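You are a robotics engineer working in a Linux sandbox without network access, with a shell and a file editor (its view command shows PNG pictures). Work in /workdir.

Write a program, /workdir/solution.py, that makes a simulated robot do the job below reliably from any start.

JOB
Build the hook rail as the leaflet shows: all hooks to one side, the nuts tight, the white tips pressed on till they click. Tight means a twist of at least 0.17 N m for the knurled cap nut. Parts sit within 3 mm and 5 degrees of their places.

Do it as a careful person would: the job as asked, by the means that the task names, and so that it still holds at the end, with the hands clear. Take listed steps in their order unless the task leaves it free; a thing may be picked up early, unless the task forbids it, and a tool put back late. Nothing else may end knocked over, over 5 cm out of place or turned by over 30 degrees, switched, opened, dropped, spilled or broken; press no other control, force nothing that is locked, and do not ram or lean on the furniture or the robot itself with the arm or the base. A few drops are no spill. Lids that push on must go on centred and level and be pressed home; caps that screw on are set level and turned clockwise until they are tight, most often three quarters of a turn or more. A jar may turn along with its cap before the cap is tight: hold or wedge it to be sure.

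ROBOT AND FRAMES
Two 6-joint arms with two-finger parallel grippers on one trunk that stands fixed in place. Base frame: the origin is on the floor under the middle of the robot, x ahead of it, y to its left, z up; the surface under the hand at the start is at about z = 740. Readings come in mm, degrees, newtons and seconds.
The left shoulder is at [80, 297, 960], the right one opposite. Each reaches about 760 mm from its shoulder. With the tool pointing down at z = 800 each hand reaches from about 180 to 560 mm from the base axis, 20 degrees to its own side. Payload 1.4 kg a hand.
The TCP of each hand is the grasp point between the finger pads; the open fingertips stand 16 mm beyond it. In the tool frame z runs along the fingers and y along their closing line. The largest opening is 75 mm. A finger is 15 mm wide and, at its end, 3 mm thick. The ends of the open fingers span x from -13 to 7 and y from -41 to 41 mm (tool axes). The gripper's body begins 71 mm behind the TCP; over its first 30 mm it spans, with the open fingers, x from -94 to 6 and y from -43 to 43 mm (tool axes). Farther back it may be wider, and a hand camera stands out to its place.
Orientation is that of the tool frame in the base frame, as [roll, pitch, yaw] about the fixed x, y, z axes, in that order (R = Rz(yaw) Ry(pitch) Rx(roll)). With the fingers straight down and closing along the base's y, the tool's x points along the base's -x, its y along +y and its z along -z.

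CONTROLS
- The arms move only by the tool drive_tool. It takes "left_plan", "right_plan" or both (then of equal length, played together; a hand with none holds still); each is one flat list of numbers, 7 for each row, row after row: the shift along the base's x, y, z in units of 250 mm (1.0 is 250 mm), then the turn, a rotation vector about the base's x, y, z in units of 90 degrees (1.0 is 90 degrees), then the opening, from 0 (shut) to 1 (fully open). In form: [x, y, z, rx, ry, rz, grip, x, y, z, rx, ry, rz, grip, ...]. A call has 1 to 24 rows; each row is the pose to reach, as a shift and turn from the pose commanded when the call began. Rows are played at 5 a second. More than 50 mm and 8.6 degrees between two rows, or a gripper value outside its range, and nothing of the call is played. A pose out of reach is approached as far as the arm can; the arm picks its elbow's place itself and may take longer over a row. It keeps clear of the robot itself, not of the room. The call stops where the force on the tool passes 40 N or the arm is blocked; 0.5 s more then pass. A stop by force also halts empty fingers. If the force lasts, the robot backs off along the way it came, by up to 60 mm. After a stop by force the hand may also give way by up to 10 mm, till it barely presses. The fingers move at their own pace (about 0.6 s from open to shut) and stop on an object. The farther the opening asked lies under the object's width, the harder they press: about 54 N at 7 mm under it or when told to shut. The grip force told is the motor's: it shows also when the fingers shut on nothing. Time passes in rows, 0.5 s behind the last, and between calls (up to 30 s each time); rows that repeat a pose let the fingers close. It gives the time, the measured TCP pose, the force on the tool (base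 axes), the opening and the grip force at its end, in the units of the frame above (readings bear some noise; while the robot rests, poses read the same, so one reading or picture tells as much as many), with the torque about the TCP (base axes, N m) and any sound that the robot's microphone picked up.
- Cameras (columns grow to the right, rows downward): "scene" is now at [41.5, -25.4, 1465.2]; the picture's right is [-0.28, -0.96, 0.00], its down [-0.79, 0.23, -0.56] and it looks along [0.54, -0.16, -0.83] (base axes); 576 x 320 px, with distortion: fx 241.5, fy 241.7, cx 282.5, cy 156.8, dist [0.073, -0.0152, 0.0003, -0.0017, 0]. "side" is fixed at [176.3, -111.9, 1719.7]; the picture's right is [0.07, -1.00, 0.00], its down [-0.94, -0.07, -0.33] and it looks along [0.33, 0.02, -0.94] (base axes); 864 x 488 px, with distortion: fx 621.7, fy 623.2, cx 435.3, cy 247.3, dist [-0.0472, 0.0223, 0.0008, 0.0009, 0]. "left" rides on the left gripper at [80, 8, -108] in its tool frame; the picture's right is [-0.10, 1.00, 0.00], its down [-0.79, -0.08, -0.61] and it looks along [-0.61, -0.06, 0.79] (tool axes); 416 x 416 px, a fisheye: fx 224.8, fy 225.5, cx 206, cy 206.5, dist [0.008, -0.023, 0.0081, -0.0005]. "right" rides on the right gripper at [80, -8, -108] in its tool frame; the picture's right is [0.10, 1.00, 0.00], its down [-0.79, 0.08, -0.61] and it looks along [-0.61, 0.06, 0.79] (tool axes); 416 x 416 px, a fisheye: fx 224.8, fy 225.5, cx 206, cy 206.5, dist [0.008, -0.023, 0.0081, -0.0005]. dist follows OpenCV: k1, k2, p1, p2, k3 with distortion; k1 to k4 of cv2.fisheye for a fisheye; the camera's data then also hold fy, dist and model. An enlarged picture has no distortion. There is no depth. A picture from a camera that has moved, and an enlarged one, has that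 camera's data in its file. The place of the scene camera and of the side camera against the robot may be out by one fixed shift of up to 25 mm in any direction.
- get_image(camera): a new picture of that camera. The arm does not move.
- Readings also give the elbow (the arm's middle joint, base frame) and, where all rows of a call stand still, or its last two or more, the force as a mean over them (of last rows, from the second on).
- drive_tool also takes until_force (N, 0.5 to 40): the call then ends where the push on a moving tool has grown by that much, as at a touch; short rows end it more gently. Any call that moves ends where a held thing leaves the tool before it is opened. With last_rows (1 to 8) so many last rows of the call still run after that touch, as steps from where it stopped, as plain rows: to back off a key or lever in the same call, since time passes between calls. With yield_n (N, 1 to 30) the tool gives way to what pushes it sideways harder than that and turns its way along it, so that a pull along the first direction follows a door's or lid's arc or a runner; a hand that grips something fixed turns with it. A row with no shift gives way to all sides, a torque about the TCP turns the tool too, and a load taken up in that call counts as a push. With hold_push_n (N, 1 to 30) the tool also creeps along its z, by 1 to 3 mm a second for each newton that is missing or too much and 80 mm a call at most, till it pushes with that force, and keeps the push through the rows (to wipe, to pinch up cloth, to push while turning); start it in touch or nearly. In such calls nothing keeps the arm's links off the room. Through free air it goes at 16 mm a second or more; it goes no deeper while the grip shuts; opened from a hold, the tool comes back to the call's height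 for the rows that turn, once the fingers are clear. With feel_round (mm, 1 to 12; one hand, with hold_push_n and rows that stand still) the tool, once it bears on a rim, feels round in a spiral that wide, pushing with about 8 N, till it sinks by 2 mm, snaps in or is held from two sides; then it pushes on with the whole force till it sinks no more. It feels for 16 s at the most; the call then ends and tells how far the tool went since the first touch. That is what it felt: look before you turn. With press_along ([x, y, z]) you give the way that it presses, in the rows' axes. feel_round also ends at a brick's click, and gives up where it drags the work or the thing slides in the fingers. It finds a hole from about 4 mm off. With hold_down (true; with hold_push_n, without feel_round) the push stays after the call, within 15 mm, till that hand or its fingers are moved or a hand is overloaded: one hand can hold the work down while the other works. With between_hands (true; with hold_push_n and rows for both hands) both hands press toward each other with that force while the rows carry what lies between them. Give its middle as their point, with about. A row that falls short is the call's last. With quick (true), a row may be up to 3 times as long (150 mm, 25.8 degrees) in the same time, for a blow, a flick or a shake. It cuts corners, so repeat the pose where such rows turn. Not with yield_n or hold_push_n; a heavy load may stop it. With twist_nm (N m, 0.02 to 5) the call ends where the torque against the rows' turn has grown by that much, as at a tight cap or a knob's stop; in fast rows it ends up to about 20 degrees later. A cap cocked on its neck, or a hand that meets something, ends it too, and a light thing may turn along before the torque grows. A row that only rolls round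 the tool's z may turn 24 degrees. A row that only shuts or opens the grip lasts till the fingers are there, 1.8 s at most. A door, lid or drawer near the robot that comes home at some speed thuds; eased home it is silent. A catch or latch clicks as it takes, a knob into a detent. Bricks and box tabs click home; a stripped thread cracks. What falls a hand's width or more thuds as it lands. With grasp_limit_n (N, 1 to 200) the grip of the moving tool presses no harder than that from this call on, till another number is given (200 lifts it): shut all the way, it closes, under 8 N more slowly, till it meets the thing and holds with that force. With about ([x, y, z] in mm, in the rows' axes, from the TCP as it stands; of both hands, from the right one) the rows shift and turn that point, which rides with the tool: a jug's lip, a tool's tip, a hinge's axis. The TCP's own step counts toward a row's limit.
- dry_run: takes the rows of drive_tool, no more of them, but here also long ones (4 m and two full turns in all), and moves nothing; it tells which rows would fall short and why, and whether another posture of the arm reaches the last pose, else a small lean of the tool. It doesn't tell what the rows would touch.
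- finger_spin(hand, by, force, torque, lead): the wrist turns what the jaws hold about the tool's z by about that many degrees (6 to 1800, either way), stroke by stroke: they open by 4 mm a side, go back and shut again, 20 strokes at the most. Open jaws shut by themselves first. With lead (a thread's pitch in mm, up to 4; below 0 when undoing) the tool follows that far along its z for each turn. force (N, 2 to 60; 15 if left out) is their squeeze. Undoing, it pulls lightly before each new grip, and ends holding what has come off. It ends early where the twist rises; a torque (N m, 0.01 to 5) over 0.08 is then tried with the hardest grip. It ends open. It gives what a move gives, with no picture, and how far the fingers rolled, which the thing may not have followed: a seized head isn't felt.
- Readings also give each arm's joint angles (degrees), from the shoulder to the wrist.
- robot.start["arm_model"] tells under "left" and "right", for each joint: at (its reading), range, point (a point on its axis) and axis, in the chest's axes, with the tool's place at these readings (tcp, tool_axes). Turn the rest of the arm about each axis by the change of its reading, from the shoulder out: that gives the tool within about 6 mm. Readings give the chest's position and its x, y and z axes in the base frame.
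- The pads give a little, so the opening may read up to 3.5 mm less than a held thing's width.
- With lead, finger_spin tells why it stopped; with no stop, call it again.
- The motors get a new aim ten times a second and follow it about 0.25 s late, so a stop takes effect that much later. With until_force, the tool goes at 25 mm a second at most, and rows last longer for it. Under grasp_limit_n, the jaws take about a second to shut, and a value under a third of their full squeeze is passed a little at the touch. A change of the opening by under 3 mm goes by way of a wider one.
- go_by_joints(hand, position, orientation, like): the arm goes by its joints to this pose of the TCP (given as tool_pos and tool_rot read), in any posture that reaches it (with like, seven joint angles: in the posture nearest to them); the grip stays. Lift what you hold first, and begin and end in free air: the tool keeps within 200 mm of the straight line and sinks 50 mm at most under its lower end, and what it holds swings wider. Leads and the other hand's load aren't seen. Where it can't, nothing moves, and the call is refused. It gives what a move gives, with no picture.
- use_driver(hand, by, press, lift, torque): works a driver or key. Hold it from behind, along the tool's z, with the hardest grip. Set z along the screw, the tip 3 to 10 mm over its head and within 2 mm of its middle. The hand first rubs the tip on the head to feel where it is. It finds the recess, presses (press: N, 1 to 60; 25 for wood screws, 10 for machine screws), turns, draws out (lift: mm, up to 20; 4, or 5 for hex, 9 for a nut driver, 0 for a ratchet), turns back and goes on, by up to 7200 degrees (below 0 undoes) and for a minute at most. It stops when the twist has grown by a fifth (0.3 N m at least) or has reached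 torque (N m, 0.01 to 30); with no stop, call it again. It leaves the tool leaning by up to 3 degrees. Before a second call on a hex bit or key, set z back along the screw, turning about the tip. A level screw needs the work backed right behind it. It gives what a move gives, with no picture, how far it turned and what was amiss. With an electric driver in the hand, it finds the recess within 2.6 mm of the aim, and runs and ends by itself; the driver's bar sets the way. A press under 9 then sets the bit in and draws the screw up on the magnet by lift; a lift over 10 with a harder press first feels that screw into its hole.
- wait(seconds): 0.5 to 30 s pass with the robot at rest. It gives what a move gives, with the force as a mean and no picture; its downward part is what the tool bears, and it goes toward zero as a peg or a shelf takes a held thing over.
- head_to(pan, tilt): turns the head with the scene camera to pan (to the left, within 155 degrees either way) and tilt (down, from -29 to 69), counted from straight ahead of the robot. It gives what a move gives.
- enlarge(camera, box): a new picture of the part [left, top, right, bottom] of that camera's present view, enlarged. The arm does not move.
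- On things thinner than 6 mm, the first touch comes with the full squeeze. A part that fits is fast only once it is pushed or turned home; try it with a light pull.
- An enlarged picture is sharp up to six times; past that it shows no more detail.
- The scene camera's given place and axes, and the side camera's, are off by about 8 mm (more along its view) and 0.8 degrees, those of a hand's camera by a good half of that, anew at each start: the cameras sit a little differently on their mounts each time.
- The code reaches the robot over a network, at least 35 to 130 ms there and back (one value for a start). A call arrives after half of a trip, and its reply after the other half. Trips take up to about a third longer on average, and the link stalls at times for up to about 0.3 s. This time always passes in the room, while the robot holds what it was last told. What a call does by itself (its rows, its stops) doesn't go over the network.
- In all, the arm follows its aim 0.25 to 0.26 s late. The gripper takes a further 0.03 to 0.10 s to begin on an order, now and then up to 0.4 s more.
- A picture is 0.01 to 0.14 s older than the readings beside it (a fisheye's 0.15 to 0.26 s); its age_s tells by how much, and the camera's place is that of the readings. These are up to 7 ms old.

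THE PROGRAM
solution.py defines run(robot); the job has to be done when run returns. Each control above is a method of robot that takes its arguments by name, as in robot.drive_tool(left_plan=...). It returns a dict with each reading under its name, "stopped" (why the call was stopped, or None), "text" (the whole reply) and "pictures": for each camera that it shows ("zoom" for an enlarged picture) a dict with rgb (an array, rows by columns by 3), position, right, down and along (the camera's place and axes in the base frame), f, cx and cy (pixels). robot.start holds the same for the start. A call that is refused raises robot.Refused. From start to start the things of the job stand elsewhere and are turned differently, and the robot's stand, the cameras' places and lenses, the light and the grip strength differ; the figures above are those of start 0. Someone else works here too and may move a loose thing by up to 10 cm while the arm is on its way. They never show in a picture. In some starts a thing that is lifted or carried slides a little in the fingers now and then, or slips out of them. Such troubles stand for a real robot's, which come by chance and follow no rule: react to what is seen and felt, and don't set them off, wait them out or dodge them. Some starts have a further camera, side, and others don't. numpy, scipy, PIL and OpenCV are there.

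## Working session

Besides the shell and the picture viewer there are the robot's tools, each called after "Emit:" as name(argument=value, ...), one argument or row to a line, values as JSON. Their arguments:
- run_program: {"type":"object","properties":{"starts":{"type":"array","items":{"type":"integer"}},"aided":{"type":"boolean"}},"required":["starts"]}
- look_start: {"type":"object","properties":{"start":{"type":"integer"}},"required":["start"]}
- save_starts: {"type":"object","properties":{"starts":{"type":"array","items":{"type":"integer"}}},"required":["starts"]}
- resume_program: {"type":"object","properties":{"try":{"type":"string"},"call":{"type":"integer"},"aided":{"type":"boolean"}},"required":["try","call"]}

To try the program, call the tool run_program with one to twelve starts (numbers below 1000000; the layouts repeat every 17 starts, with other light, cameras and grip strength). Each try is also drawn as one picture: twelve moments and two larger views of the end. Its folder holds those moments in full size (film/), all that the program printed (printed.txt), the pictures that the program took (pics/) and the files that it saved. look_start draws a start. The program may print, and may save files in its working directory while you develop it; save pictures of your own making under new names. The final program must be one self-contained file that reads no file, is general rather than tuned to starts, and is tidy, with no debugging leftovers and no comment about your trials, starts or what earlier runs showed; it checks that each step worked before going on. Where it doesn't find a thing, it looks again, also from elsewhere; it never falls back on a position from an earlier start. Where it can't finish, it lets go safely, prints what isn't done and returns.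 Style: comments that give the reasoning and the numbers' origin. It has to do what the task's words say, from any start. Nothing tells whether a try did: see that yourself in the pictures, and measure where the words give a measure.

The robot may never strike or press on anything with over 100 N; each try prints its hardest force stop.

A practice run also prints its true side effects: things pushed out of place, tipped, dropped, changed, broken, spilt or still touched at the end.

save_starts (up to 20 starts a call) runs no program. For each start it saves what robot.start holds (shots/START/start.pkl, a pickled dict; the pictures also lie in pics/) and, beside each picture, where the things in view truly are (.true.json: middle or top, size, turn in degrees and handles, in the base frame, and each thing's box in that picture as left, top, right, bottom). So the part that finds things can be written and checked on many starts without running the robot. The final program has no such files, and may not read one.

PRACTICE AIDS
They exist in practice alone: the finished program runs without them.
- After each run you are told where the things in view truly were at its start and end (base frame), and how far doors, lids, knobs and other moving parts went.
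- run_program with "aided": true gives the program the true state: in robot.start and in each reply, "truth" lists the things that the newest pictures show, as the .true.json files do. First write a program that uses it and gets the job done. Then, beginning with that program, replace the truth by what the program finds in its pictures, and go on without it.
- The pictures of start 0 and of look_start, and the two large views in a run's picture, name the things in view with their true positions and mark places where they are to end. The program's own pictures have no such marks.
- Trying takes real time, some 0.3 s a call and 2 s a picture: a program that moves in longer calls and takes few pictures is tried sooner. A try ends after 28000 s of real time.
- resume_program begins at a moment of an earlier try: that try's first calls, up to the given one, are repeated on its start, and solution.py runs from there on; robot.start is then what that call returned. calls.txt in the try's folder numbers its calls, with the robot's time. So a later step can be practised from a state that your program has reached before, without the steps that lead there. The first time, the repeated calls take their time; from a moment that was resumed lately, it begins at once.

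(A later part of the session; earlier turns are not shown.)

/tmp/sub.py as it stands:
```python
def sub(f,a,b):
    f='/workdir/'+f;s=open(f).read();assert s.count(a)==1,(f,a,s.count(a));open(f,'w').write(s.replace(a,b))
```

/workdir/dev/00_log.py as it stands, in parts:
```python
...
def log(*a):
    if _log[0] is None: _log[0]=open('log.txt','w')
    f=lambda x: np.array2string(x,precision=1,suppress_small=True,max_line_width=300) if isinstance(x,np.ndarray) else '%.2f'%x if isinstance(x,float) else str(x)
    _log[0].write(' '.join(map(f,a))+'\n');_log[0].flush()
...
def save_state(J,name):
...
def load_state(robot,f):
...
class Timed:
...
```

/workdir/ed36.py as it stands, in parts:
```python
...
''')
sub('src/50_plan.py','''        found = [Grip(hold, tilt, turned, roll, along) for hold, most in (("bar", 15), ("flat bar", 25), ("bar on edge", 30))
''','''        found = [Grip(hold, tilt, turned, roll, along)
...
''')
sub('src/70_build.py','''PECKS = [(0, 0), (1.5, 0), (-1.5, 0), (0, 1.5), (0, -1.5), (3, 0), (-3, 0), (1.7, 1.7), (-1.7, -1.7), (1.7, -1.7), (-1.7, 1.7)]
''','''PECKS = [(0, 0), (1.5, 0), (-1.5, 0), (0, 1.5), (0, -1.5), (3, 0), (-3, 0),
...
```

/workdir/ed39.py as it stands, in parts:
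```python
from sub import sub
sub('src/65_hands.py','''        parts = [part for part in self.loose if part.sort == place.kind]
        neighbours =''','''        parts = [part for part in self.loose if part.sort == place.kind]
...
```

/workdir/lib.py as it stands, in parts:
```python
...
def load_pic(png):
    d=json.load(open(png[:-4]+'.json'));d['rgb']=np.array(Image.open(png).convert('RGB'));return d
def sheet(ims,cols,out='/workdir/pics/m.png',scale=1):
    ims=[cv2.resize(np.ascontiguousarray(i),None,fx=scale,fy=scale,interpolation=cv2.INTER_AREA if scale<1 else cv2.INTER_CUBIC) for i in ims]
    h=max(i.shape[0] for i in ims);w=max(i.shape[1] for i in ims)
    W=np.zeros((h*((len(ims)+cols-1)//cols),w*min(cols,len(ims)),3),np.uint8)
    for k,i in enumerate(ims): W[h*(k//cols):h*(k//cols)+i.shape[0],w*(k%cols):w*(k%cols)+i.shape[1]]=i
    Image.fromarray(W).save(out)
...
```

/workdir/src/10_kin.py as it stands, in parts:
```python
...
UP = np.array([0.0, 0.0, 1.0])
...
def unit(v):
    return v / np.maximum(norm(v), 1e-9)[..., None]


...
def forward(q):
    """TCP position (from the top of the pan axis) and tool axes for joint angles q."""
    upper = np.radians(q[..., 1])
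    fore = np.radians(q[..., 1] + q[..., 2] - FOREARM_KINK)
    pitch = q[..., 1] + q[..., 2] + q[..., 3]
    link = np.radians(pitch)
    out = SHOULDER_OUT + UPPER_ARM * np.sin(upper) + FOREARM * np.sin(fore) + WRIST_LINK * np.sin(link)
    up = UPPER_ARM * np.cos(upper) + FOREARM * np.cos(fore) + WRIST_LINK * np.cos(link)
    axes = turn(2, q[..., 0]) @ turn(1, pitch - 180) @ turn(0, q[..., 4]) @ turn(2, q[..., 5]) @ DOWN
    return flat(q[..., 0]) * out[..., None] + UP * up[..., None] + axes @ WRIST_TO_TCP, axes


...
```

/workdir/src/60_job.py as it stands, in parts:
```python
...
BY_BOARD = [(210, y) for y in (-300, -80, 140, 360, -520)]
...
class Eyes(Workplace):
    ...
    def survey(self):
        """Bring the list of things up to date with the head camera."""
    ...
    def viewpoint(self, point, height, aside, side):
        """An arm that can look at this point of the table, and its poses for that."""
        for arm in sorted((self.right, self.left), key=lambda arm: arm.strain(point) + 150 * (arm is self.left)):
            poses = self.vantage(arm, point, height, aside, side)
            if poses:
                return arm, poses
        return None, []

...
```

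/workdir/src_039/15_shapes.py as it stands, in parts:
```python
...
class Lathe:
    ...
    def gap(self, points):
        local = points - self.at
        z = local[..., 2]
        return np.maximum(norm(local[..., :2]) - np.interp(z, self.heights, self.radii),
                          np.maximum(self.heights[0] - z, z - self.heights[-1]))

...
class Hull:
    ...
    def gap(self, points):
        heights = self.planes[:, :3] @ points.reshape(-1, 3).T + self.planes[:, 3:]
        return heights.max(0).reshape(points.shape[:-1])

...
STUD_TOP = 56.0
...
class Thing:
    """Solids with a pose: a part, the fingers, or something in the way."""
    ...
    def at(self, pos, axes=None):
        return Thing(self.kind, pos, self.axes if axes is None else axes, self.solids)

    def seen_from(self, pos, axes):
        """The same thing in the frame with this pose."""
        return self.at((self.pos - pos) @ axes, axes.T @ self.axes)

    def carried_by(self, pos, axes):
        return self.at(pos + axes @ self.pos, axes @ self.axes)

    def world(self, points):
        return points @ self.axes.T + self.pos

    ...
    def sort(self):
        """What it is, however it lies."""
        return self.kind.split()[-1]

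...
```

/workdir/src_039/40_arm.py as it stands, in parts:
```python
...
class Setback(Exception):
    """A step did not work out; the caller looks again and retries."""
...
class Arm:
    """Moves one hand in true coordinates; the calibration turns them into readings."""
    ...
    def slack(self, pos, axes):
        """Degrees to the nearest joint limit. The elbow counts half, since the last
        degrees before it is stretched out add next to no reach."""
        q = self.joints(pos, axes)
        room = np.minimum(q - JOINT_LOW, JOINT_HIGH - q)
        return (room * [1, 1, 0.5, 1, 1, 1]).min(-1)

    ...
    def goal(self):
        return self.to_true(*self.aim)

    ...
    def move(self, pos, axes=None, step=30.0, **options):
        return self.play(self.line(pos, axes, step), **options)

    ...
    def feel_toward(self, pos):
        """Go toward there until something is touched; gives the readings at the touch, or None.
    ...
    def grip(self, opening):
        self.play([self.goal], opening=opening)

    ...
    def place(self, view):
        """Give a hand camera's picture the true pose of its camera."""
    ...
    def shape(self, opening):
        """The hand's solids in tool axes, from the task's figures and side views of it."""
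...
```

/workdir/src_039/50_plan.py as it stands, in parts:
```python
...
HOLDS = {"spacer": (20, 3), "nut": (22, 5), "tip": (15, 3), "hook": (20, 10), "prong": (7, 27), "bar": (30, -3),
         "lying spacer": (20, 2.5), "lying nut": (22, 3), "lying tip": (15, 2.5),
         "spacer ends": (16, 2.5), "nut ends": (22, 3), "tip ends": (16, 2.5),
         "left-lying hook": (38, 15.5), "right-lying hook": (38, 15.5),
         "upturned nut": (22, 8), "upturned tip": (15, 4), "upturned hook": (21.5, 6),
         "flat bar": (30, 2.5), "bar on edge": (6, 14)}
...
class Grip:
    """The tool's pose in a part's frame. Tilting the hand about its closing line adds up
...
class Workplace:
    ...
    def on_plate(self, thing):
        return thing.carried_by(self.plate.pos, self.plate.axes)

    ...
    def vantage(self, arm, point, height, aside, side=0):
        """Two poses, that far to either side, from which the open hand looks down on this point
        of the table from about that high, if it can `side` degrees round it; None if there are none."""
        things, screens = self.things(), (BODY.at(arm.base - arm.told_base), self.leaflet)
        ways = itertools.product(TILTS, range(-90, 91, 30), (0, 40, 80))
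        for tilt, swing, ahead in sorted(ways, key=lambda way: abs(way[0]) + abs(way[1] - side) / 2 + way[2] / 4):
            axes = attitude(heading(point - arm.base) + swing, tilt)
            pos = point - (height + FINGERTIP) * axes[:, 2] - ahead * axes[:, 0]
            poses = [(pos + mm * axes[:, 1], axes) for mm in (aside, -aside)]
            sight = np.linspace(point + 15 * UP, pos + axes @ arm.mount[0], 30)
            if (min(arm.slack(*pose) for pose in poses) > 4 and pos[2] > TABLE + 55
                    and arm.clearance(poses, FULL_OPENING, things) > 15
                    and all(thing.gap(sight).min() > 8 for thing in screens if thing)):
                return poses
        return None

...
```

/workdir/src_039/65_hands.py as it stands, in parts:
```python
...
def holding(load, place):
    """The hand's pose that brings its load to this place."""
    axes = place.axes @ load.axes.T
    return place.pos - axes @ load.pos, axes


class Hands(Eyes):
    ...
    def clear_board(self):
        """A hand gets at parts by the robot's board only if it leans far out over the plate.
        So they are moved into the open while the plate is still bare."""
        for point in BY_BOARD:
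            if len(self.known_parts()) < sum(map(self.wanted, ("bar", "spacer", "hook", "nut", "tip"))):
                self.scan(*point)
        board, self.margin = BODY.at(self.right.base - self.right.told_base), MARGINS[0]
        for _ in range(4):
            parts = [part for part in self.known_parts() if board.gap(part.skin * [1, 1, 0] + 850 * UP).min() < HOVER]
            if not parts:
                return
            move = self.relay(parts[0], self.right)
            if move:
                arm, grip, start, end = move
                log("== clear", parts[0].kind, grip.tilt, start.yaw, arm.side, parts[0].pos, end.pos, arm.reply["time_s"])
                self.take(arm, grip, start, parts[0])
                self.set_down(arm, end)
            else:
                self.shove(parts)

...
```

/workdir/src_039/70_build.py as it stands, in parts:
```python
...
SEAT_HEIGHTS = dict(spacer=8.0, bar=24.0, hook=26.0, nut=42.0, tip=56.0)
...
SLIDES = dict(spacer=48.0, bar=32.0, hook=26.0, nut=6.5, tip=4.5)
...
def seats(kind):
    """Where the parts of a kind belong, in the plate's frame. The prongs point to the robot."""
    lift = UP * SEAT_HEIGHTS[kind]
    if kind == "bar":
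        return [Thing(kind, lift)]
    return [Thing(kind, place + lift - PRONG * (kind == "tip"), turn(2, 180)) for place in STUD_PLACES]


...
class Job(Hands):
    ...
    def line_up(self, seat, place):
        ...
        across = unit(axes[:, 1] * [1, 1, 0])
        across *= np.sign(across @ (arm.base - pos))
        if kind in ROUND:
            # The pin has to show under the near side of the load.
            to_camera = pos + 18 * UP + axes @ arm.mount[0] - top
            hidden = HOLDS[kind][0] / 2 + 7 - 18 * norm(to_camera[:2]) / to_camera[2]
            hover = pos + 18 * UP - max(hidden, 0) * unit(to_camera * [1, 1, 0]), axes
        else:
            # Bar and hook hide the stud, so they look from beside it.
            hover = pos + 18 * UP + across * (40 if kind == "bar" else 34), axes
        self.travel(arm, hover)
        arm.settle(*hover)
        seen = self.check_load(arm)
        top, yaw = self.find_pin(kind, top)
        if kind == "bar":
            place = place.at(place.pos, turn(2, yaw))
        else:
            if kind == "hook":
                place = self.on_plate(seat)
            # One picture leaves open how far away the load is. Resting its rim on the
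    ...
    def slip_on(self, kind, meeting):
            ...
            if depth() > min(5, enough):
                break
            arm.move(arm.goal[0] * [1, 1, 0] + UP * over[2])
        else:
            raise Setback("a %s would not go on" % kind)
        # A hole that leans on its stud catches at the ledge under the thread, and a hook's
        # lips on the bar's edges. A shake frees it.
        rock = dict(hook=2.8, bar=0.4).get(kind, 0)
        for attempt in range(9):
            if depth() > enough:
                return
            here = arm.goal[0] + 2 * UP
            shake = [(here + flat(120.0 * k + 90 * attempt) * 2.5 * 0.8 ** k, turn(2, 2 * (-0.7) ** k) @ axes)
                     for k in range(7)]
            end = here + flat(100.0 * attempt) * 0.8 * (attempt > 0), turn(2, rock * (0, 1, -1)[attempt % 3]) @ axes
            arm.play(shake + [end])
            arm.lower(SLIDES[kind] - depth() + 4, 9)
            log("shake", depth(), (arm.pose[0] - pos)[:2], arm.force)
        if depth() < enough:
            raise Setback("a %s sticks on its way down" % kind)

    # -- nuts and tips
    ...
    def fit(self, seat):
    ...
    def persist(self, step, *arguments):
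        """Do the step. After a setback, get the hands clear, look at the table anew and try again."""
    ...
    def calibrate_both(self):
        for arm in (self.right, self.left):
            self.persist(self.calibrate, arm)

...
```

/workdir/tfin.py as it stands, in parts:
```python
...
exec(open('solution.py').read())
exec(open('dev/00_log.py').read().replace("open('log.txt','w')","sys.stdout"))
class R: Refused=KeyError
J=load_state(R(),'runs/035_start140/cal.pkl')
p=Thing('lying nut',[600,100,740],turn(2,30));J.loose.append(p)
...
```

View /workdir/pics/m.png

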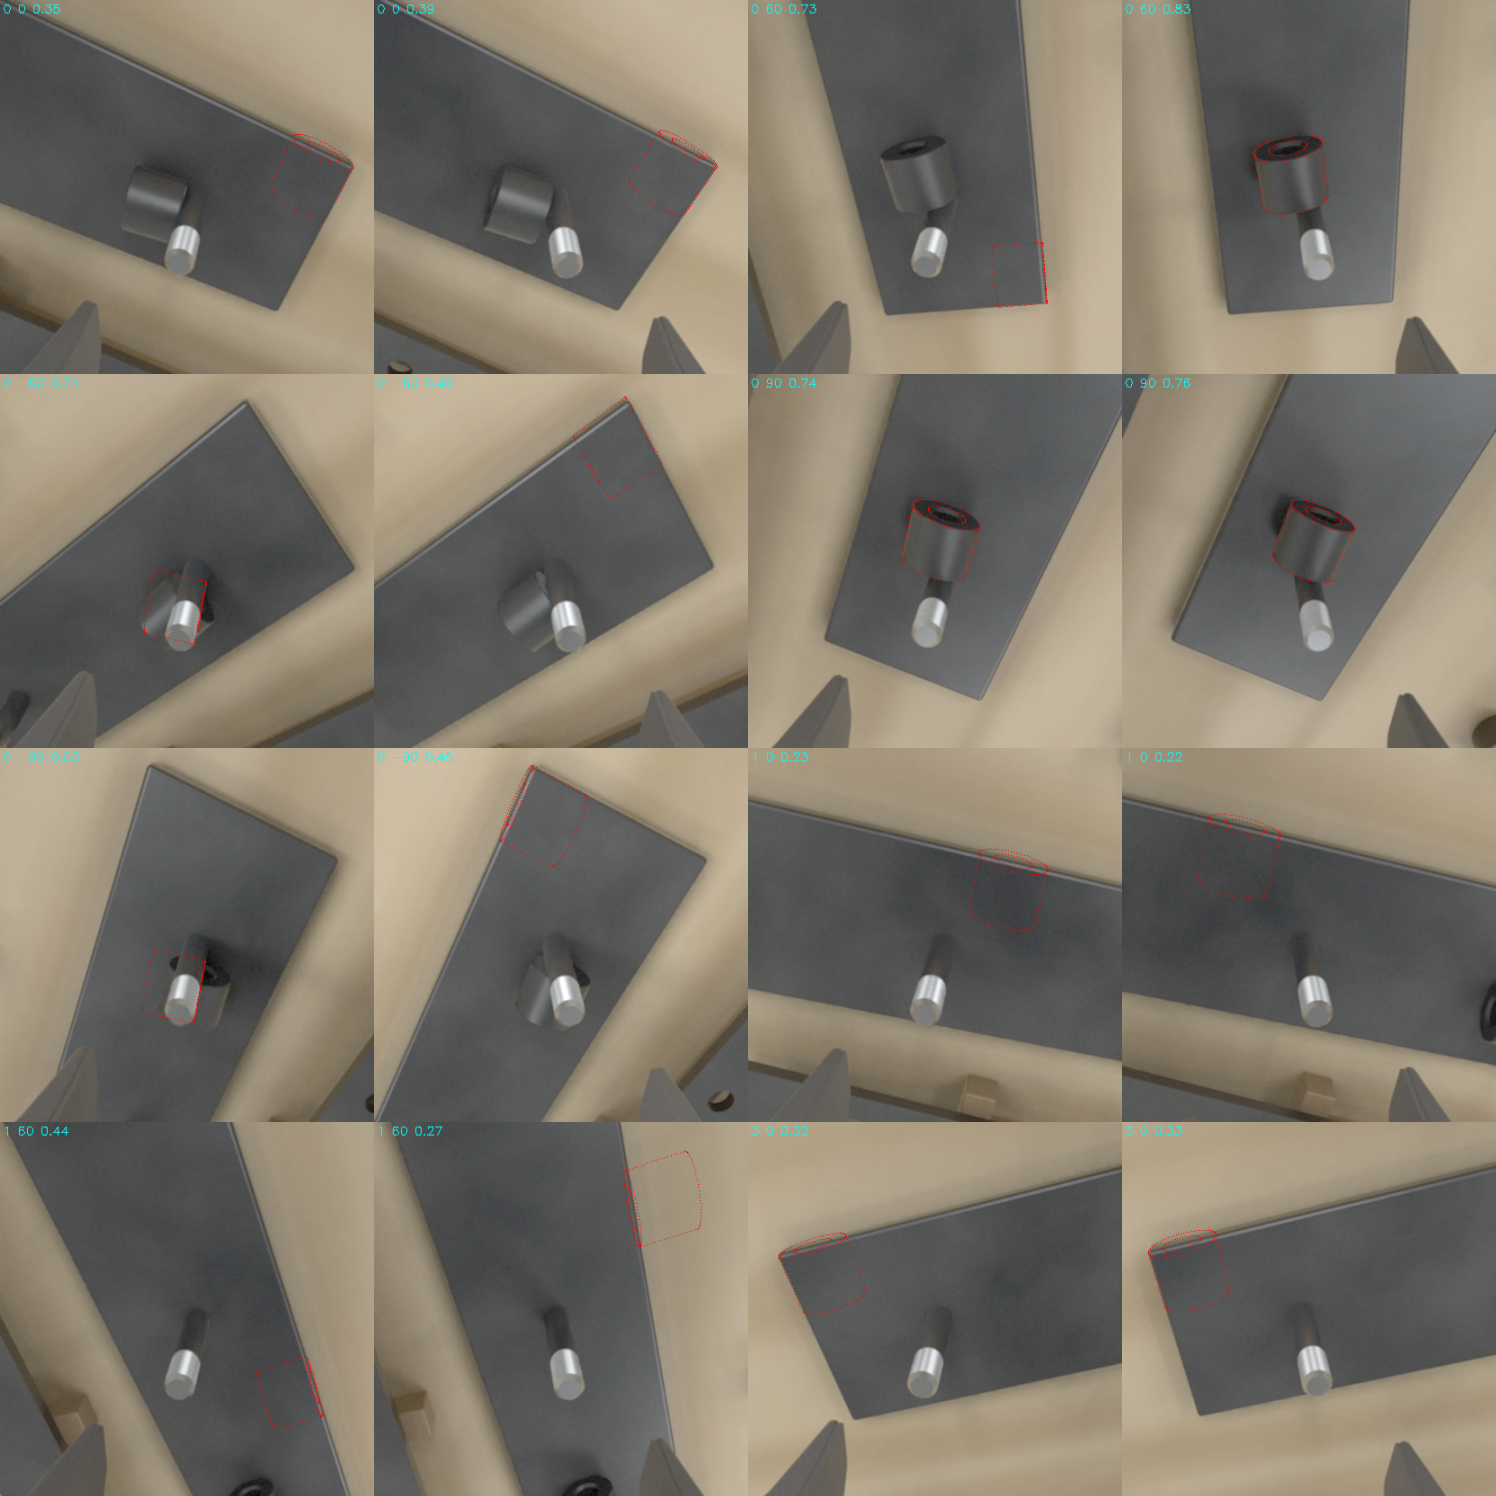

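```bash
cd /workdir && ls runs/039_start150/pics | sort -n | grep png | sed -n 66,85p | tr '\n' ' '; cat > v150.py <<'EOF'
from lib import *
d='runs/039_start150/pics/'
ims=[]
for n in ('149_zoom','153_zoom','154_zoom','169_zoom','173_zoom','177_zoom','180_zoom','181_zoom'):
    p=load_pic(d+n+'.png');im=(255*(p['rgb']/255.)**.6).astype(np.uint8).copy();cv2.putText(im,n+' %s'%np.round(p['position']),(3,14),0,.45,(0,255,255),1);ims.append(im)
sc=sorted(glob.glob(d+'2??_scene.png'))[0]
for f in (sc,'runs/039_start150/film/02_273s.png'):
    im=np.array(Image.open(f).convert('RGB'));h,w=im.shape[:2];ims.append(cv2.resize(im[int(h*.1):int(h*.8),int(w*.25):int(w*.65)],(416,416),interpolation=cv2.INTER_CUBIC))
sheet(ims,4,scale=.85)
EOF
python3 v150.py; cat runs/039_start150/pics/180_zoom.json | cut -c1-600
```

```text
219_scene.png 220_zoom.png 221_zoom.png 222_zoom.png 223_zoom.png 224_zoom.png 225_zoom.png 226_zoom.png 227_zoom.png 228_zoom.png 231_zoom.png 235_zoom.png 238_zoom.png 242_zoom.png 245_scene.png 246_zoom.png 247_zoom.png 248_zoom.png 249_zoom.png 250_zoom.png {"position": [383.8, -108.3, 884.4], "right": [-0.7354, 0.6743, -0.0673], "down": [0.2024, 0.3134, 0.9278], "along": [0.6467, 0.6686, -0.367], "f": 1302.7, "cx": 232.1, "cy": 306.9, "age_s": 0.238}
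```

View /workdir/pics/m.png

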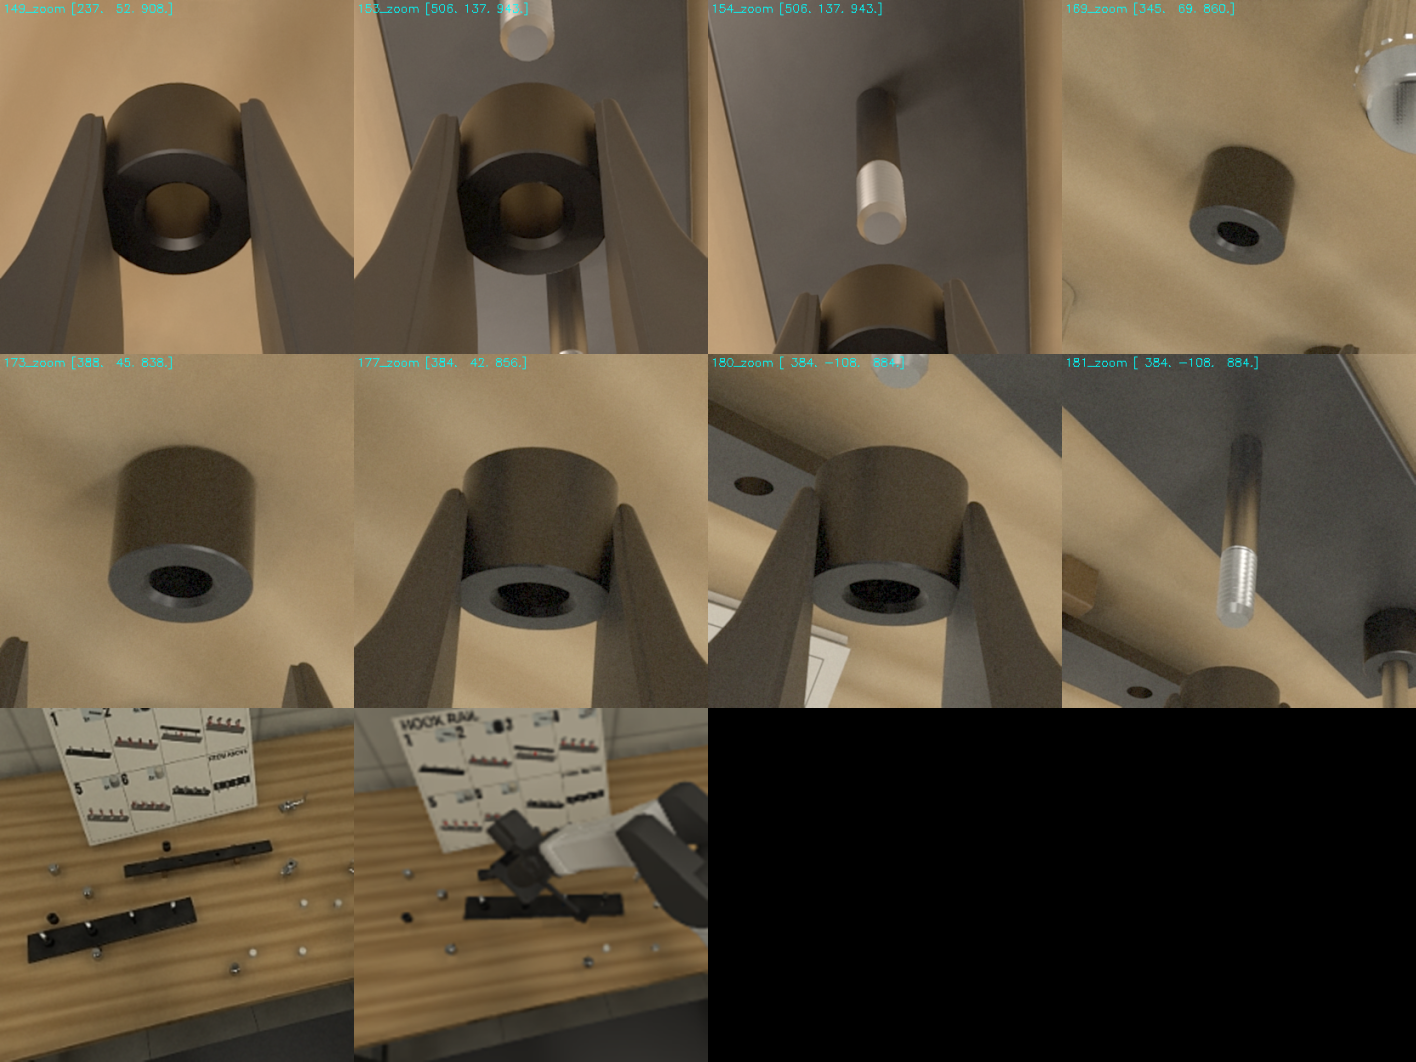

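```bash
cd /workdir && grep -h "SETBACK" runs/02[4-9]_start*/log.txt runs/03[0-5]_start*/log.txt | sed 's/ [0-9.]*$//' | sort | uniq -c | sort -rn | head -20; grep -c "sticks" runs/02[4-9]_start*/log.txt runs/03[0-5]_start*/log.txt | grep -v ":0"; awk '{print $1,$2,$4}' runs/039_start146/calls.txt | sed -n 95,175p | awk '{printf "%s:%s:%s  ",$1,$2,substr($3,1,3)} END{print ""}'; ls runs/039_start146/pics | sort -n | grep png | grep -v zoom | tr '\n' ' '; grep "== clear\|== shove\|== sweep" runs/0{26,28,29,30,33,35}_start*/log.txt | grep -v start140 | cut -c1-170 | head -40
```

```text
     60 SETBACK no hand can get at a fallen bar
     35 SETBACK the fingers missed a fallen bar
     17 SETBACK no tip is to be found
     17 SETBACK no spacer is to be found
     16 SETBACK a spacer is not where it was
     14 SETBACK the fingers missed a hook
     13 SETBACK a spacer sticks on its way down
     12 SETBACK a fallen bar is not where it was
      8 SETBACK the place for a bar is not in sight
      8 SETBACK no hook comes to stand where the right hand can take it
      8 SETBACK a tip is not where it was
      7 SETBACK the fingers missed a tip
      7 SETBACK a nut is not where it was
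      7 SETBACK a hook met nothing where its place was seen
      7 SETBACK a hook has slipped out of the hand
      7 SETBACK a hook does not lie in the hand as it should
      6 SETBACK the right hand was stopped on its way
      5 SETBACK the fingers missed a lying spacer
      4 SETBACK no bar is to be found
      3 SETBACK the hand was stopped beside a nut
runs/026_start48/log.txt:1
runs/030_start59/log.txt:1
runs/030_start62/log.txt:3
runs/030_start69/log.txt:1
runs/030_start82/log.txt:1
runs/035_start140/log.txt:12
95:145.6:enl  96:145.8:enl  97:146.0:enl  98:149.1:dri  99:152.1:dri  100:152.2:enl  101:155.1:dri  102:158.2:dri  103:159.2:dri  104:160.2:dri  105:163.0:dri  106:165.8:dri  107:167.2:dri  108:168.2:dri  109:172.1:dri  110:174.9:dri  111:176.3:dri  112:177.2:dri  113:182.8:dri  114:184.7:dri  115:190.1:dri  116:191.1:dri  117:194.0:dri  118:194.1:get  119:198.1:dri  120:201.1:dri  121:201.2:enl  122:204.8:dri  123:207.8:dri  124:207.9:enl  125:212.4:dri  126:215.3:dri  127:215.4:get  128:221.1:dri  129:222.5:dri  130:227.9:dri  131:228.9:dri  132:231.9:dri  133:232.0:get  134:238.0:dri  135:241.0:dri  136:241.1:get  137:245.2:dri  138:247.7:dri  139:250.6:dri  140:250.7:get  141:254.9:dri  142:257.9:dri  143:258.0:enl  144:259.5:dri  145:262.5:dri  146:262.6:enl  147:263.4:dri  148:264.8:dri  149:270.7:dri  150:273.7:dri  151:273.8:enl  152:274.8:dri  153:277.8:dri  154:277.9:enl  155:279.8:dri  156:280.8:dri  157:282.6:dri  158:282.7:enl  159:284.9:dri  160:287.9:dri  161:288.0:enl  162:288.1:enl  163:289.0:dri  164:290.6:dri  165:291.4:dri  166:294.4:dri  167:298.2:dri  168:299.2:dri  169:300.6:dri  170:303.0:dri  171:306.0:dri  172:306.1:enl  173:307.1:dri  174:310.1:dri  175:310.2:enl  
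000_left.png 000_right.png 000_scene.png 000_side.png 005_scene.png 023_right.png 097_left.png 142_right.png 153_right.png 160_left.png 164_left.png 168_right.png 744_scene.png 756_right.png 859_scene.png 880_scene.png 901_scene.png 922_scene.png 943_scene.png 964_scene.png 985_scene.png runs/026_start44/log.txt:== sweep [ 210. -300.  740.] right [('tip', array([ 190., -242.,  740.]))]
runs/026_start44/log.txt:== sweep [210. -80. 740.] right []
runs/026_start44/log.txt:== sweep [ 210. -520.  740.] right []
runs/026_start44/log.txt:== sweep [ 210. -740.  740.] right []
runs/026_start44/log.txt:== sweep [210. 140. 740.] left []
runs/026_start44/log.txt:== sweep [210. 360. 740.] left []
runs/026_start44/log.txt:== sweep [420. 360. 740.] left []
runs/026_start44/log.txt:== sweep [420. 140. 740.] left []
runs/026_start44/log.txt:== sweep [420. -80. 740.] right []
runs/026_start44/log.txt:== sweep [ 420. -300.  740.] right []
runs/026_start44/log.txt:== sweep [ 420. -520.  740.] right []
runs/026_start44/log.txt:== sweep [ 420. -740.  740.] right []
runs/026_start44/log.txt:== sweep [ 630. -650.  740.] right []
runs/026_start44/log.txt:== sweep [ 630. -430.  740.] right [('spacer', array([ 463., -510.,  740.]))]
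runs/026_start44/log.txt:== sweep [630. 230. 740.] left [('spacer', array([700., 129., 740.]))]
runs/026_start44/log.txt:== sweep [630. 400. 740.] left []
runs/026_start44/log.txt:== sweep [ 210. -300.  740.] right [('nut', array([ 187., -245.,  740.]))]
runs/029_start44/log.txt:== sweep [ 210. -300.  740.] right [('tip', array([ 189., -242.,  740.])), ('nut', array([ 158., -172.,  740.])), ('nut', array([ 166., -394.,  7
runs/029_start44/log.txt:== shove tip right [ 189.6 -241.4  741.1] [70.4 21.4 -0. ] [-0.7  0.2 -0.7] 211.10
runs/029_start52/log.txt:== clear hook 0 -29.59 right [ 237.8 -420.1  740. ] [ 320. -520.  740.] 107.90
runs/029_start52/log.txt:== clear tip -40 10.00 right [202.7 -19.5 740. ] [260.  20. 740.] 207.10
runs/029_start52/log.txt:== clear tip -40 20.00 right [217.  -73.  739.9] [260.  20. 740.] 266.90
runs/029_start52/log.txt:== clear tip -40 20.00 right [216.8 -72.9 739.8] [260.  20. 740.] 322.30
runs/029_start52/log.txt:== clear tip -40 20.00 right [217.  -73.  740.5] [260.  20. 740.] 377.70
runs/029_start52/log.txt:== clear tip -40 20.00 right [217.6 -72.2 739.2] [260.  20. 740.] 430.40
runs/029_start52/log.txt:== clear tip -40 20.00 right [217.1 -73.1 739.7] [260.  20. 740.] 484.30
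runs/029_start52/log.txt:== clear tip -40 20.00 right [216.7 -73.  739.2] [260.  20. 740.] 537.40
runs/029_start52/log.txt:== clear tip -40 20.00 right [216.8 -72.7 740.3] [260.  20. 740.] 593.30
runs/029_start61/log.txt:== sweep [ 210. -300.  740.] right [('tip', array([ 185., -249.,  740.]))]
runs/029_start61/log.txt:== shove tip right [ 184.4 -250.   740.6] [75.6 30.  -0. ] [-0.7  0.2 -0.7] 185.10
runs/029_start78/log.txt:== sweep [ 210. -300.  740.] right [('tip', array([ 188., -236.,  740.]))]
runs/029_start78/log.txt:== shove tip right [ 188.6 -236.   741. ] [71.4 36.  -0. ] [-0.8  0.1 -0.6] 177.70
runs/029_start95/log.txt:== sweep [ 210. -300.  740.] right [('tip', array([ 184., -270.,  740.])), ('hook', array([ 129., -159.,  740.])), ('nut', array([ 148., -258.,  
runs/029_start95/log.txt:== shove tip right [ 183.3 -269.6  740. ] [76.7 29.6 -0. ] [-0.7  0.2 -0.7] 190.40
runs/030_start112/log.txt:== sweep [ 210. -300.  740.] right [('tip', array([ 175., -224.,  740.]))]
runs/030_start112/log.txt:== shove tip right [ 176.5 -224.3  740.4] [83.5 24.3 -0. ] [-0.7  0.2 -0.7] 181.10
runs/030_start59/log.txt:== clear nut -10 70.00 right [232.9 -60.2 740. ] [300. -20. 740.] 102.20
runs/030_start69/log.txt:== sweep [ 210. -300.  740.] right []
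runs/030_start69/log.txt:== sweep [210. -80. 740.] right [('tip', array([216., -29., 740.])), ('tip', array([172.,  43., 740.])), ('hook', array([ 154., -100.,  740.])), 
runs/030_start69/log.txt:== clear hook 0 -29.61 right [ 254.9 -430.3  740. ] [ 340. -540.  740.] 209.40grep: runs/028_start*/log.txt: No such file or directory
```

```bash
cd /workdir && grep -h "sticks" runs/026_start48/log.txt runs/030_start{59,62,69,82}/log.txt; for s in 026_start48 030_start59 030_start62 030_start69 030_start82; do grep -m1 -B4 "sticks" runs/$s/log.txt | cut -c1-80; done; ls runs/039_start146/pics | sort -n | grep png | sed -n 58,80p | tr '\n' ' '; cat > v146.py <<'EOF'
from lib import *
d='runs/039_start146/pics/'
fs=sorted(glob.glob(d+'1[45]?_*.png'))[:4]+sorted(glob.glob(d+'7[5-6]?_*.png'))[2:8]
ims=[]
for f in fs:
    p=load_pic(f);im=(255*(p['rgb']/255.)**.7).astype(np.uint8).copy();im=cv2.resize(im,(416,416));cv2.putText(im,f[-13:]+' %s'%np.round(p['position']),(3,14),0,.45,(0,255,255),1);ims.append(im)
sheet(ims,4,scale=.85)
EOF
python3 v146.py
```

```text
SETBACK a hook sticks on its way down 476.20
SETBACK a hook sticks on its way down 797.60
SETBACK a bar sticks on its way down 398.80
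SETBACK a bar sticks on its way down 490.10
SETBACK a bar sticks on its way down 579.70
SETBACK a spacer sticks on its way down 468.90
SETBACK a hook sticks on its way down 685.90
shake 6.85 [-0.8  1.2] [-2.2  2.1 -0.7]
shake 6.74 [-0.1  0.2] [ 0.1  1.  -0.9]
shake 6.81 [-0.4  0.3] [-3.8  1.7 -0.6]
shake 7.08 [0.6 1. ] [-2.6  1.  -0.5]
SETBACK a hook sticks on its way down 476.20
shake 22.96 [0.1 0.8] [3.8 0.7 3.8]
shake 22.29 [-0.5  0.9] [-0.4 -0.1  0.4]
shake 21.86 [-0.2  0.3] [-2.1 -0.7  1.7]
shake 23.08 [0.4 0.7] [-0.1 -0.7  2.3]
SETBACK a hook sticks on its way down 797.60
shake 29.23 [-0.4  1.2] [-0.5  0.2  1.4]
shake 29.23 [-0.6 -0.2] [-2.5 -0.3  0.3]
shake 29.39 [-0.8 -0.6] [-1.3  0.2  1.3]
shake 29.30 [-0.7  0.6] [-0.7 -0.6 -0.4]
SETBACK a bar sticks on its way down 398.80
shake 44.53 [-0.  -0.2] [-0.5 -0.8  2.8]
shake 44.34 [-0.3 -0.3] [-2.   0.2  1.3]
shake 44.72 [-0.3 -0.2] [ 0.2 -0.1  2.9]
shake 44.52 [-0.3  0.6] [-1.   0.   2.3]
SETBACK a spacer sticks on its way down 468.90
shake 9.53 [-0.3  1.3] [2.6 2.5 4.4]
shake 8.71 [-1.1 -0.3] [-2.6 -1.5 -0.9]
shake 9.57 [ 1.2 -1.2] [-0.1 -1.1  0.7]
shake 8.96 [-0.4 -0.2] [-4.1 -2.3 -0.6]
SETBACK a hook sticks on its way down 685.90
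153_right.png 160_left.png 164_left.png 168_right.png 172_zoom.png 175_zoom.png 181_zoom.png 184_zoom.png 188_zoom.png 192_zoom.png 193_zoom.png 204_zoom.png 207_zoom.png 211_zoom.png 214_zoom.png 215_zoom.png 226_zoom.png 230_zoom.png 234_zoom.png 237_zoom.png 238_zoom.png 249_zoom.png 252_zoom.png 
```

View /workdir/pics/m.png

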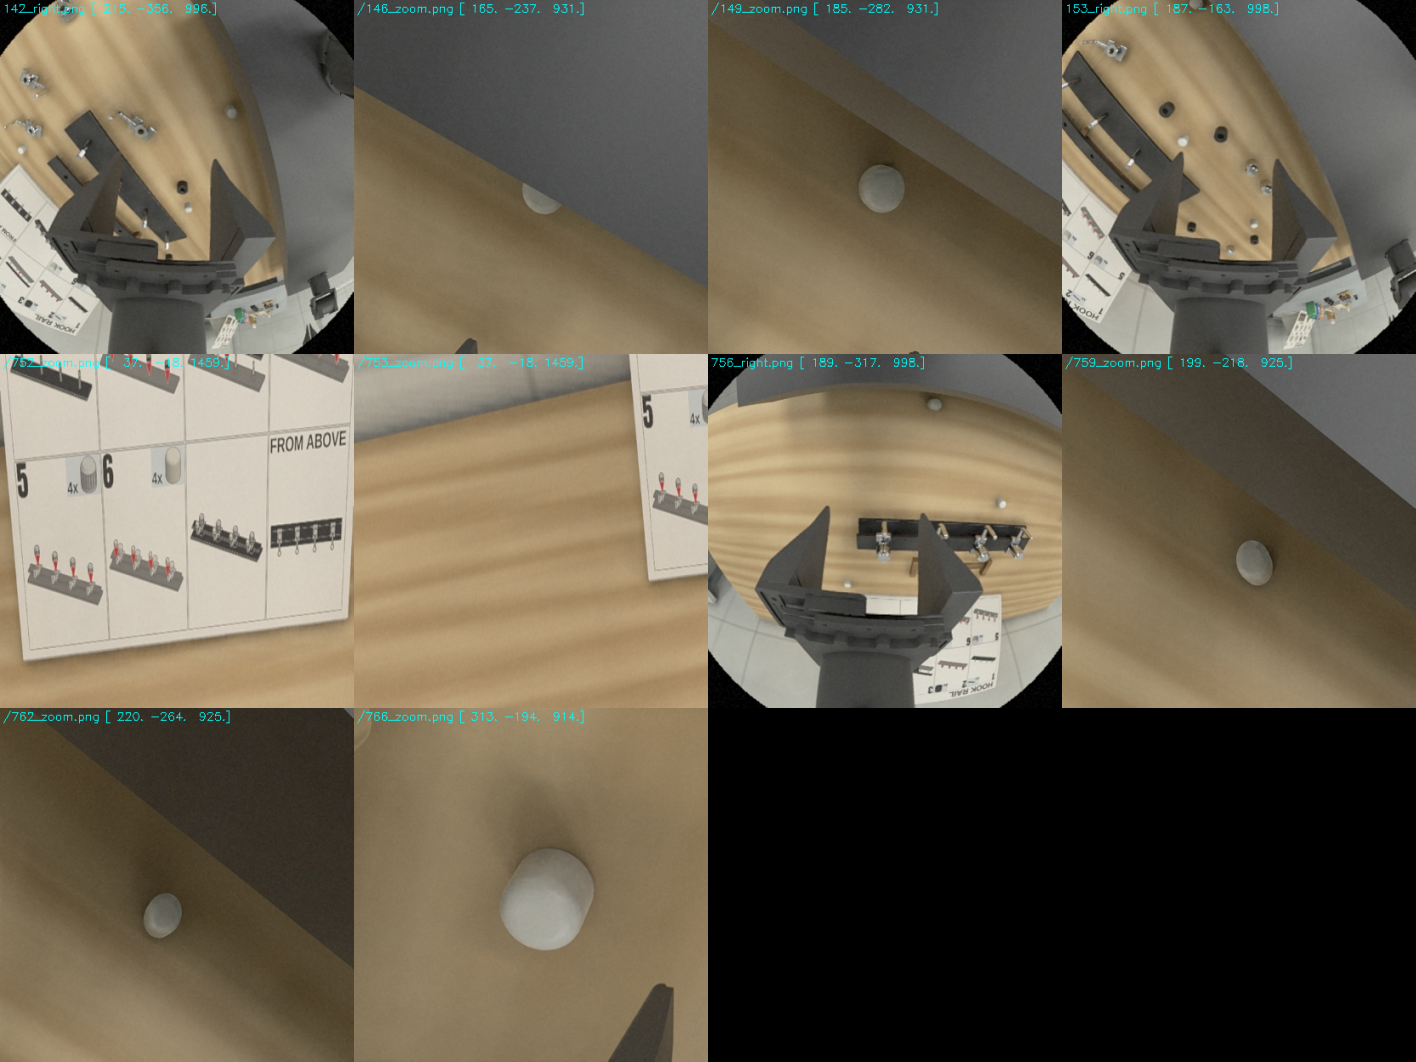

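```bash
cd /workdir && cat > ed42.py <<'EOF'
from sub import sub
sub('src/50_plan.py','''            sight = np.linspace(point + 15 * UP, pos + axes @ arm.mount[0], 30)
''','''            sight = np.linspace(point + 15 * UP, [pos + axes @ arm.mount[0] for pos, _ in poses], 30)
''')
sub('src/65_hands.py','''        for point in BY_BOARD:
''','''        for point in BY_BOARD * 2:       # the second round looks from other sides
''')
sub('src/70_build.py','''        for attempt in range(9):
            if depth() > enough:
''','''        for attempt in range(3 if kind == "spacer" else 9):
            if depth() > enough:
''')
sub('src/70_build.py','''        if depth() < enough:
            raise Setback("a %s sticks on its way down" % kind)
''','''        if depth() < enough and kind == "spacer":
            enough -= self.let_slide()
            log("slid", depth(), enough, arm.force)
        if depth() < enough:
            raise Setback("a %s sticks on its way down" % kind)

    def let_slide(self):
        """Lifting a wedged spacer would take the plate along. So it is let go, to right itself and slide home,
        and the fingertips follow either side of the stud to feel its top. Gives how far over their grip that is."""
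        arm, top = self.hand, SEAT_HEIGHTS["bar"] - SEAT_HEIGHTS["spacer"] - HOLDS["spacer"][1]
        arm.load = None
        arm.grip(arm.hold.opening)
        arm.move(arm.goal[0] + (top + 3) * UP, step=8.0)
        arm.grip(13)                     # between the stud's 8 mm and the spacer's 20
        arm.feel_toward(arm.goal[0] - (SLIDES["spacer"] + 3) * UP)
        return top
''')
EOF
python3 ed42.py && cat > dev/e22.py <<'EOF'

def run(robot):
    import traceback
    global print
    print=log
    try:
        J=Job(Timed(robot))
        J.persist(lambda: J.plate or J.survey())
        J.calibrate_both()
        save_state(J,"cal")
        J.persist(J.clear_board)
        log('cleared',len(J.loose),J.right.reply['time_s'])
        real=Arm.lower
        def capped(self,depth,force=5):
            return real(self,27 if depth>50 else 2 if force==9 else depth,force)
        Arm.lower=capped
        n=1 if J.right.reply['time_s']>215 else 2
        for seat in seats('spacer')[:n]: J.fit(seat)
    except Exception:
        log(traceback.format_exc())
EOF
./build.sh dev/00_log.py dev/e22.py; cat > v152.py <<'EOF'
from lib import *
d='runs/039_start152/pics/'
sc=[int(f.split('/')[-1].split('_')[0]) for f in glob.glob(d+'*_scene.png')];sc.sort();print(sc)
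al=sorted(glob.glob(d+'*.png'),key=lambda f:int(f.split('/')[-1].split('_')[0]))
ims=[]
for s in sc[2:5]:
    i=[k for k,f in enumerate(al) if f.endswith('/%03d_scene.png'%s)][0]
    for f in al[i-2:i]:
        p=load_pic(f);im=(255*(p['rgb']/255.)**.7).astype(np.uint8).copy();im=cv2.resize(im,(416,416));cv2.putText(im,f[-13:]+' %s'%np.round(p['position']),(3,14),0,.45,(0,255,255),1);ims.append(im)
sheet(ims,3,scale=.85)
EOF
python3 v152.py
```

```text
[0, 5, 352, 394, 434]
```

View /workdir/pics/m.png

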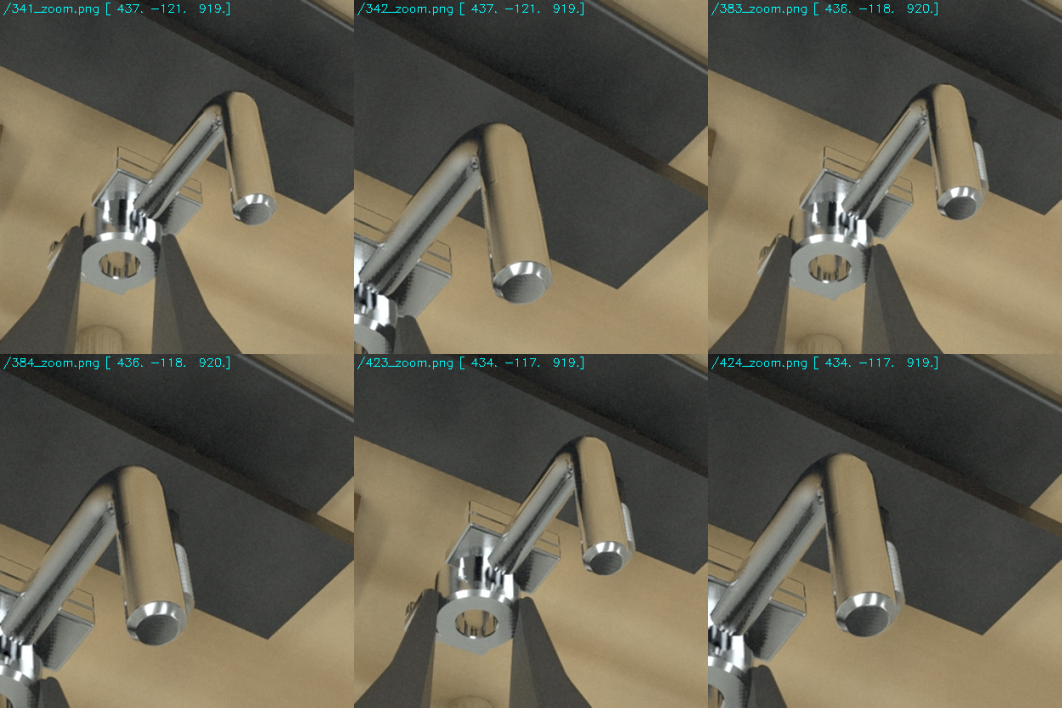

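```bash
cd /workdir && cat > ed43.py <<'EOF'
from sub import sub
sub('src/70_build.py','''        else:
            # Bar and hook hide the stud, so they look from beside it.
            hover = pos + 18 * UP + across * (40 if kind == "bar" else 34), axes
''','''        else:
            # Bar and hook hide the stud, so they look from beside it, and past the prong of a hook that is held askew.
            hovers = [(pos + 18 * UP + across * mm, axes) for mm in ((40,) if kind == "bar" else (34, 46, 58, -34))]
            sight = lambda pose: np.linspace(top - 9 * UP, pose[0] + axes @ arm.mount[0], 80)
            hover = next((pose for pose in hovers if arm.load.carried_by(*pose).gap(sight(pose)).min() > 5
                          and arm.slack(*pose) > 3), hovers[0])
''')
EOF
python3 ed43.py && cat > tp43.py <<'EOF'
from lib import *
exec(open('dev/00_log.py').read().replace("open('log.txt','w')","sys.stdout"))
class R: Refused=KeyError
J=load_state(R(),'runs/035_start140/cal.pkl');arm=J.right
seat=seats('hook')[0];place=J.on_plate(seat);top=J.plate.world(seat.pos*[1,1,0]+UP*STUD_TOP)
for tilt in (0,20,30):
  for turned in (0,15,-15,30,-30):
    g=Grip('hook',tilt,180+turned);load=Thing('hook',(0,0,0)).seen_from(g.pos,g.axes)
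    pos,axes=holding(load,place.at(top-4*UP));across=unit(axes[:,1]*[1,1,0]);across*=np.sign(across@(arm.base-pos))
    out=[]
    for mm in (34,46,58,-34):
        pose=pos+18*UP+across*mm,axes
        out.append((round(float(load.carried_by(*pose).gap(np.linspace(top-9*UP,pose[0]+axes@arm.mount[0],80)).min()),1),round(float(arm.slack(*pose)))))
    print(tilt,turned,out)
# vantage by the board
for p in ([175,-245,740],[165,-100,740],[190,100,740]):
    p=np.array(p,float)+J.right.errors[6:9]*[1,1,0]
    for side in (0,60,-60):
        a,poses=J.viewpoint(p,60,25,side);print(p.round(),side,a and a.side,[(q+ax@a.mount[0]).round() for q,ax in poses])
EOF
OMP_NUM_THREADS=1 timeout 100 python3 tp43.py; ./build.sh dev/00_log.py dev/e22.py
```

```text
0 0 [(12.6, 28), (18.6, 28), (22.4, 29), (14.9, 24)]
0 15 [(7.8, 26), (10.9, 26), (14.6, 26), (19.5, 25)]
0 -15 [(16.9, 30), (23.7, 31), (29.8, 32), (9.5, 23)]
0 30 [(19.0, 26), (28.8, 27), (36.7, 27), (5.8, 24)]
0 -30 [(18.7, 32), (27.3, 33), (33.3, 34), (4.5, 23)]
20 0 [(12.6, 27), (18.8, 27), (23.9, 27), (14.5, 31)]
20 15 [(3.0, 29), (9.5, 29), (15.4, 29), (21.9, 29)]
20 -15 [(18.8, 27), (24.8, 26), (30.1, 25), (6.9, 33)]
20 30 [(19.7, 28), (28.8, 28), (39.2, 28), (-0.9, 30)]
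20 -30 [(19.3, 27), (28.8, 26), (39.2, 25), (-2.7, 33)]
30 0 [(13.3, 21), (18.3, 21), (22.7, 21), (15.3, 25)]
30 15 [(3.5, 22), (9.0, 22), (13.8, 22), (22.0, 23)]
30 -15 [(20.2, 22), (26.7, 21), (32.0, 20), (6.4, 28)]
30 30 [(19.9, 22), (28.8, 22), (39.2, 22), (-1.7, 24)]
30 -30 [(19.6, 23), (28.8, 22), (39.2, 21), (-0.8, 32)]
[ 179. -234.  740.] 0 right [array([ 212., -217.,  922.]), array([ 208., -267.,  922.])]
[ 179. -234.  740.] 60 right [array([ 212., -217.,  922.]), array([ 208., -267.,  922.])]
[ 179. -234.  740.] -60 right [array([ 212., -217.,  922.]), array([ 208., -267.,  922.])]
[169. -89. 740.] 0 right [array([200., -68., 922.]), array([ 202., -118.,  922.])]
[169. -89. 740.] 60 right [array([200., -68., 922.]), array([ 202., -118.,  922.])]
[169. -89. 740.] -60 right [array([200., -68., 922.]), array([ 202., -118.,  922.])]
[194. 111. 740.] 0 left [array([243., 101., 922.]), array([202.,  72., 922.])]
[194. 111. 740.] 60 left [array([148., 141., 936.]), array([153.,  91., 936.])]
[194. 111. 740.] -60 left [array([243., 101., 922.]), array([202.,  72., 922.])]
```

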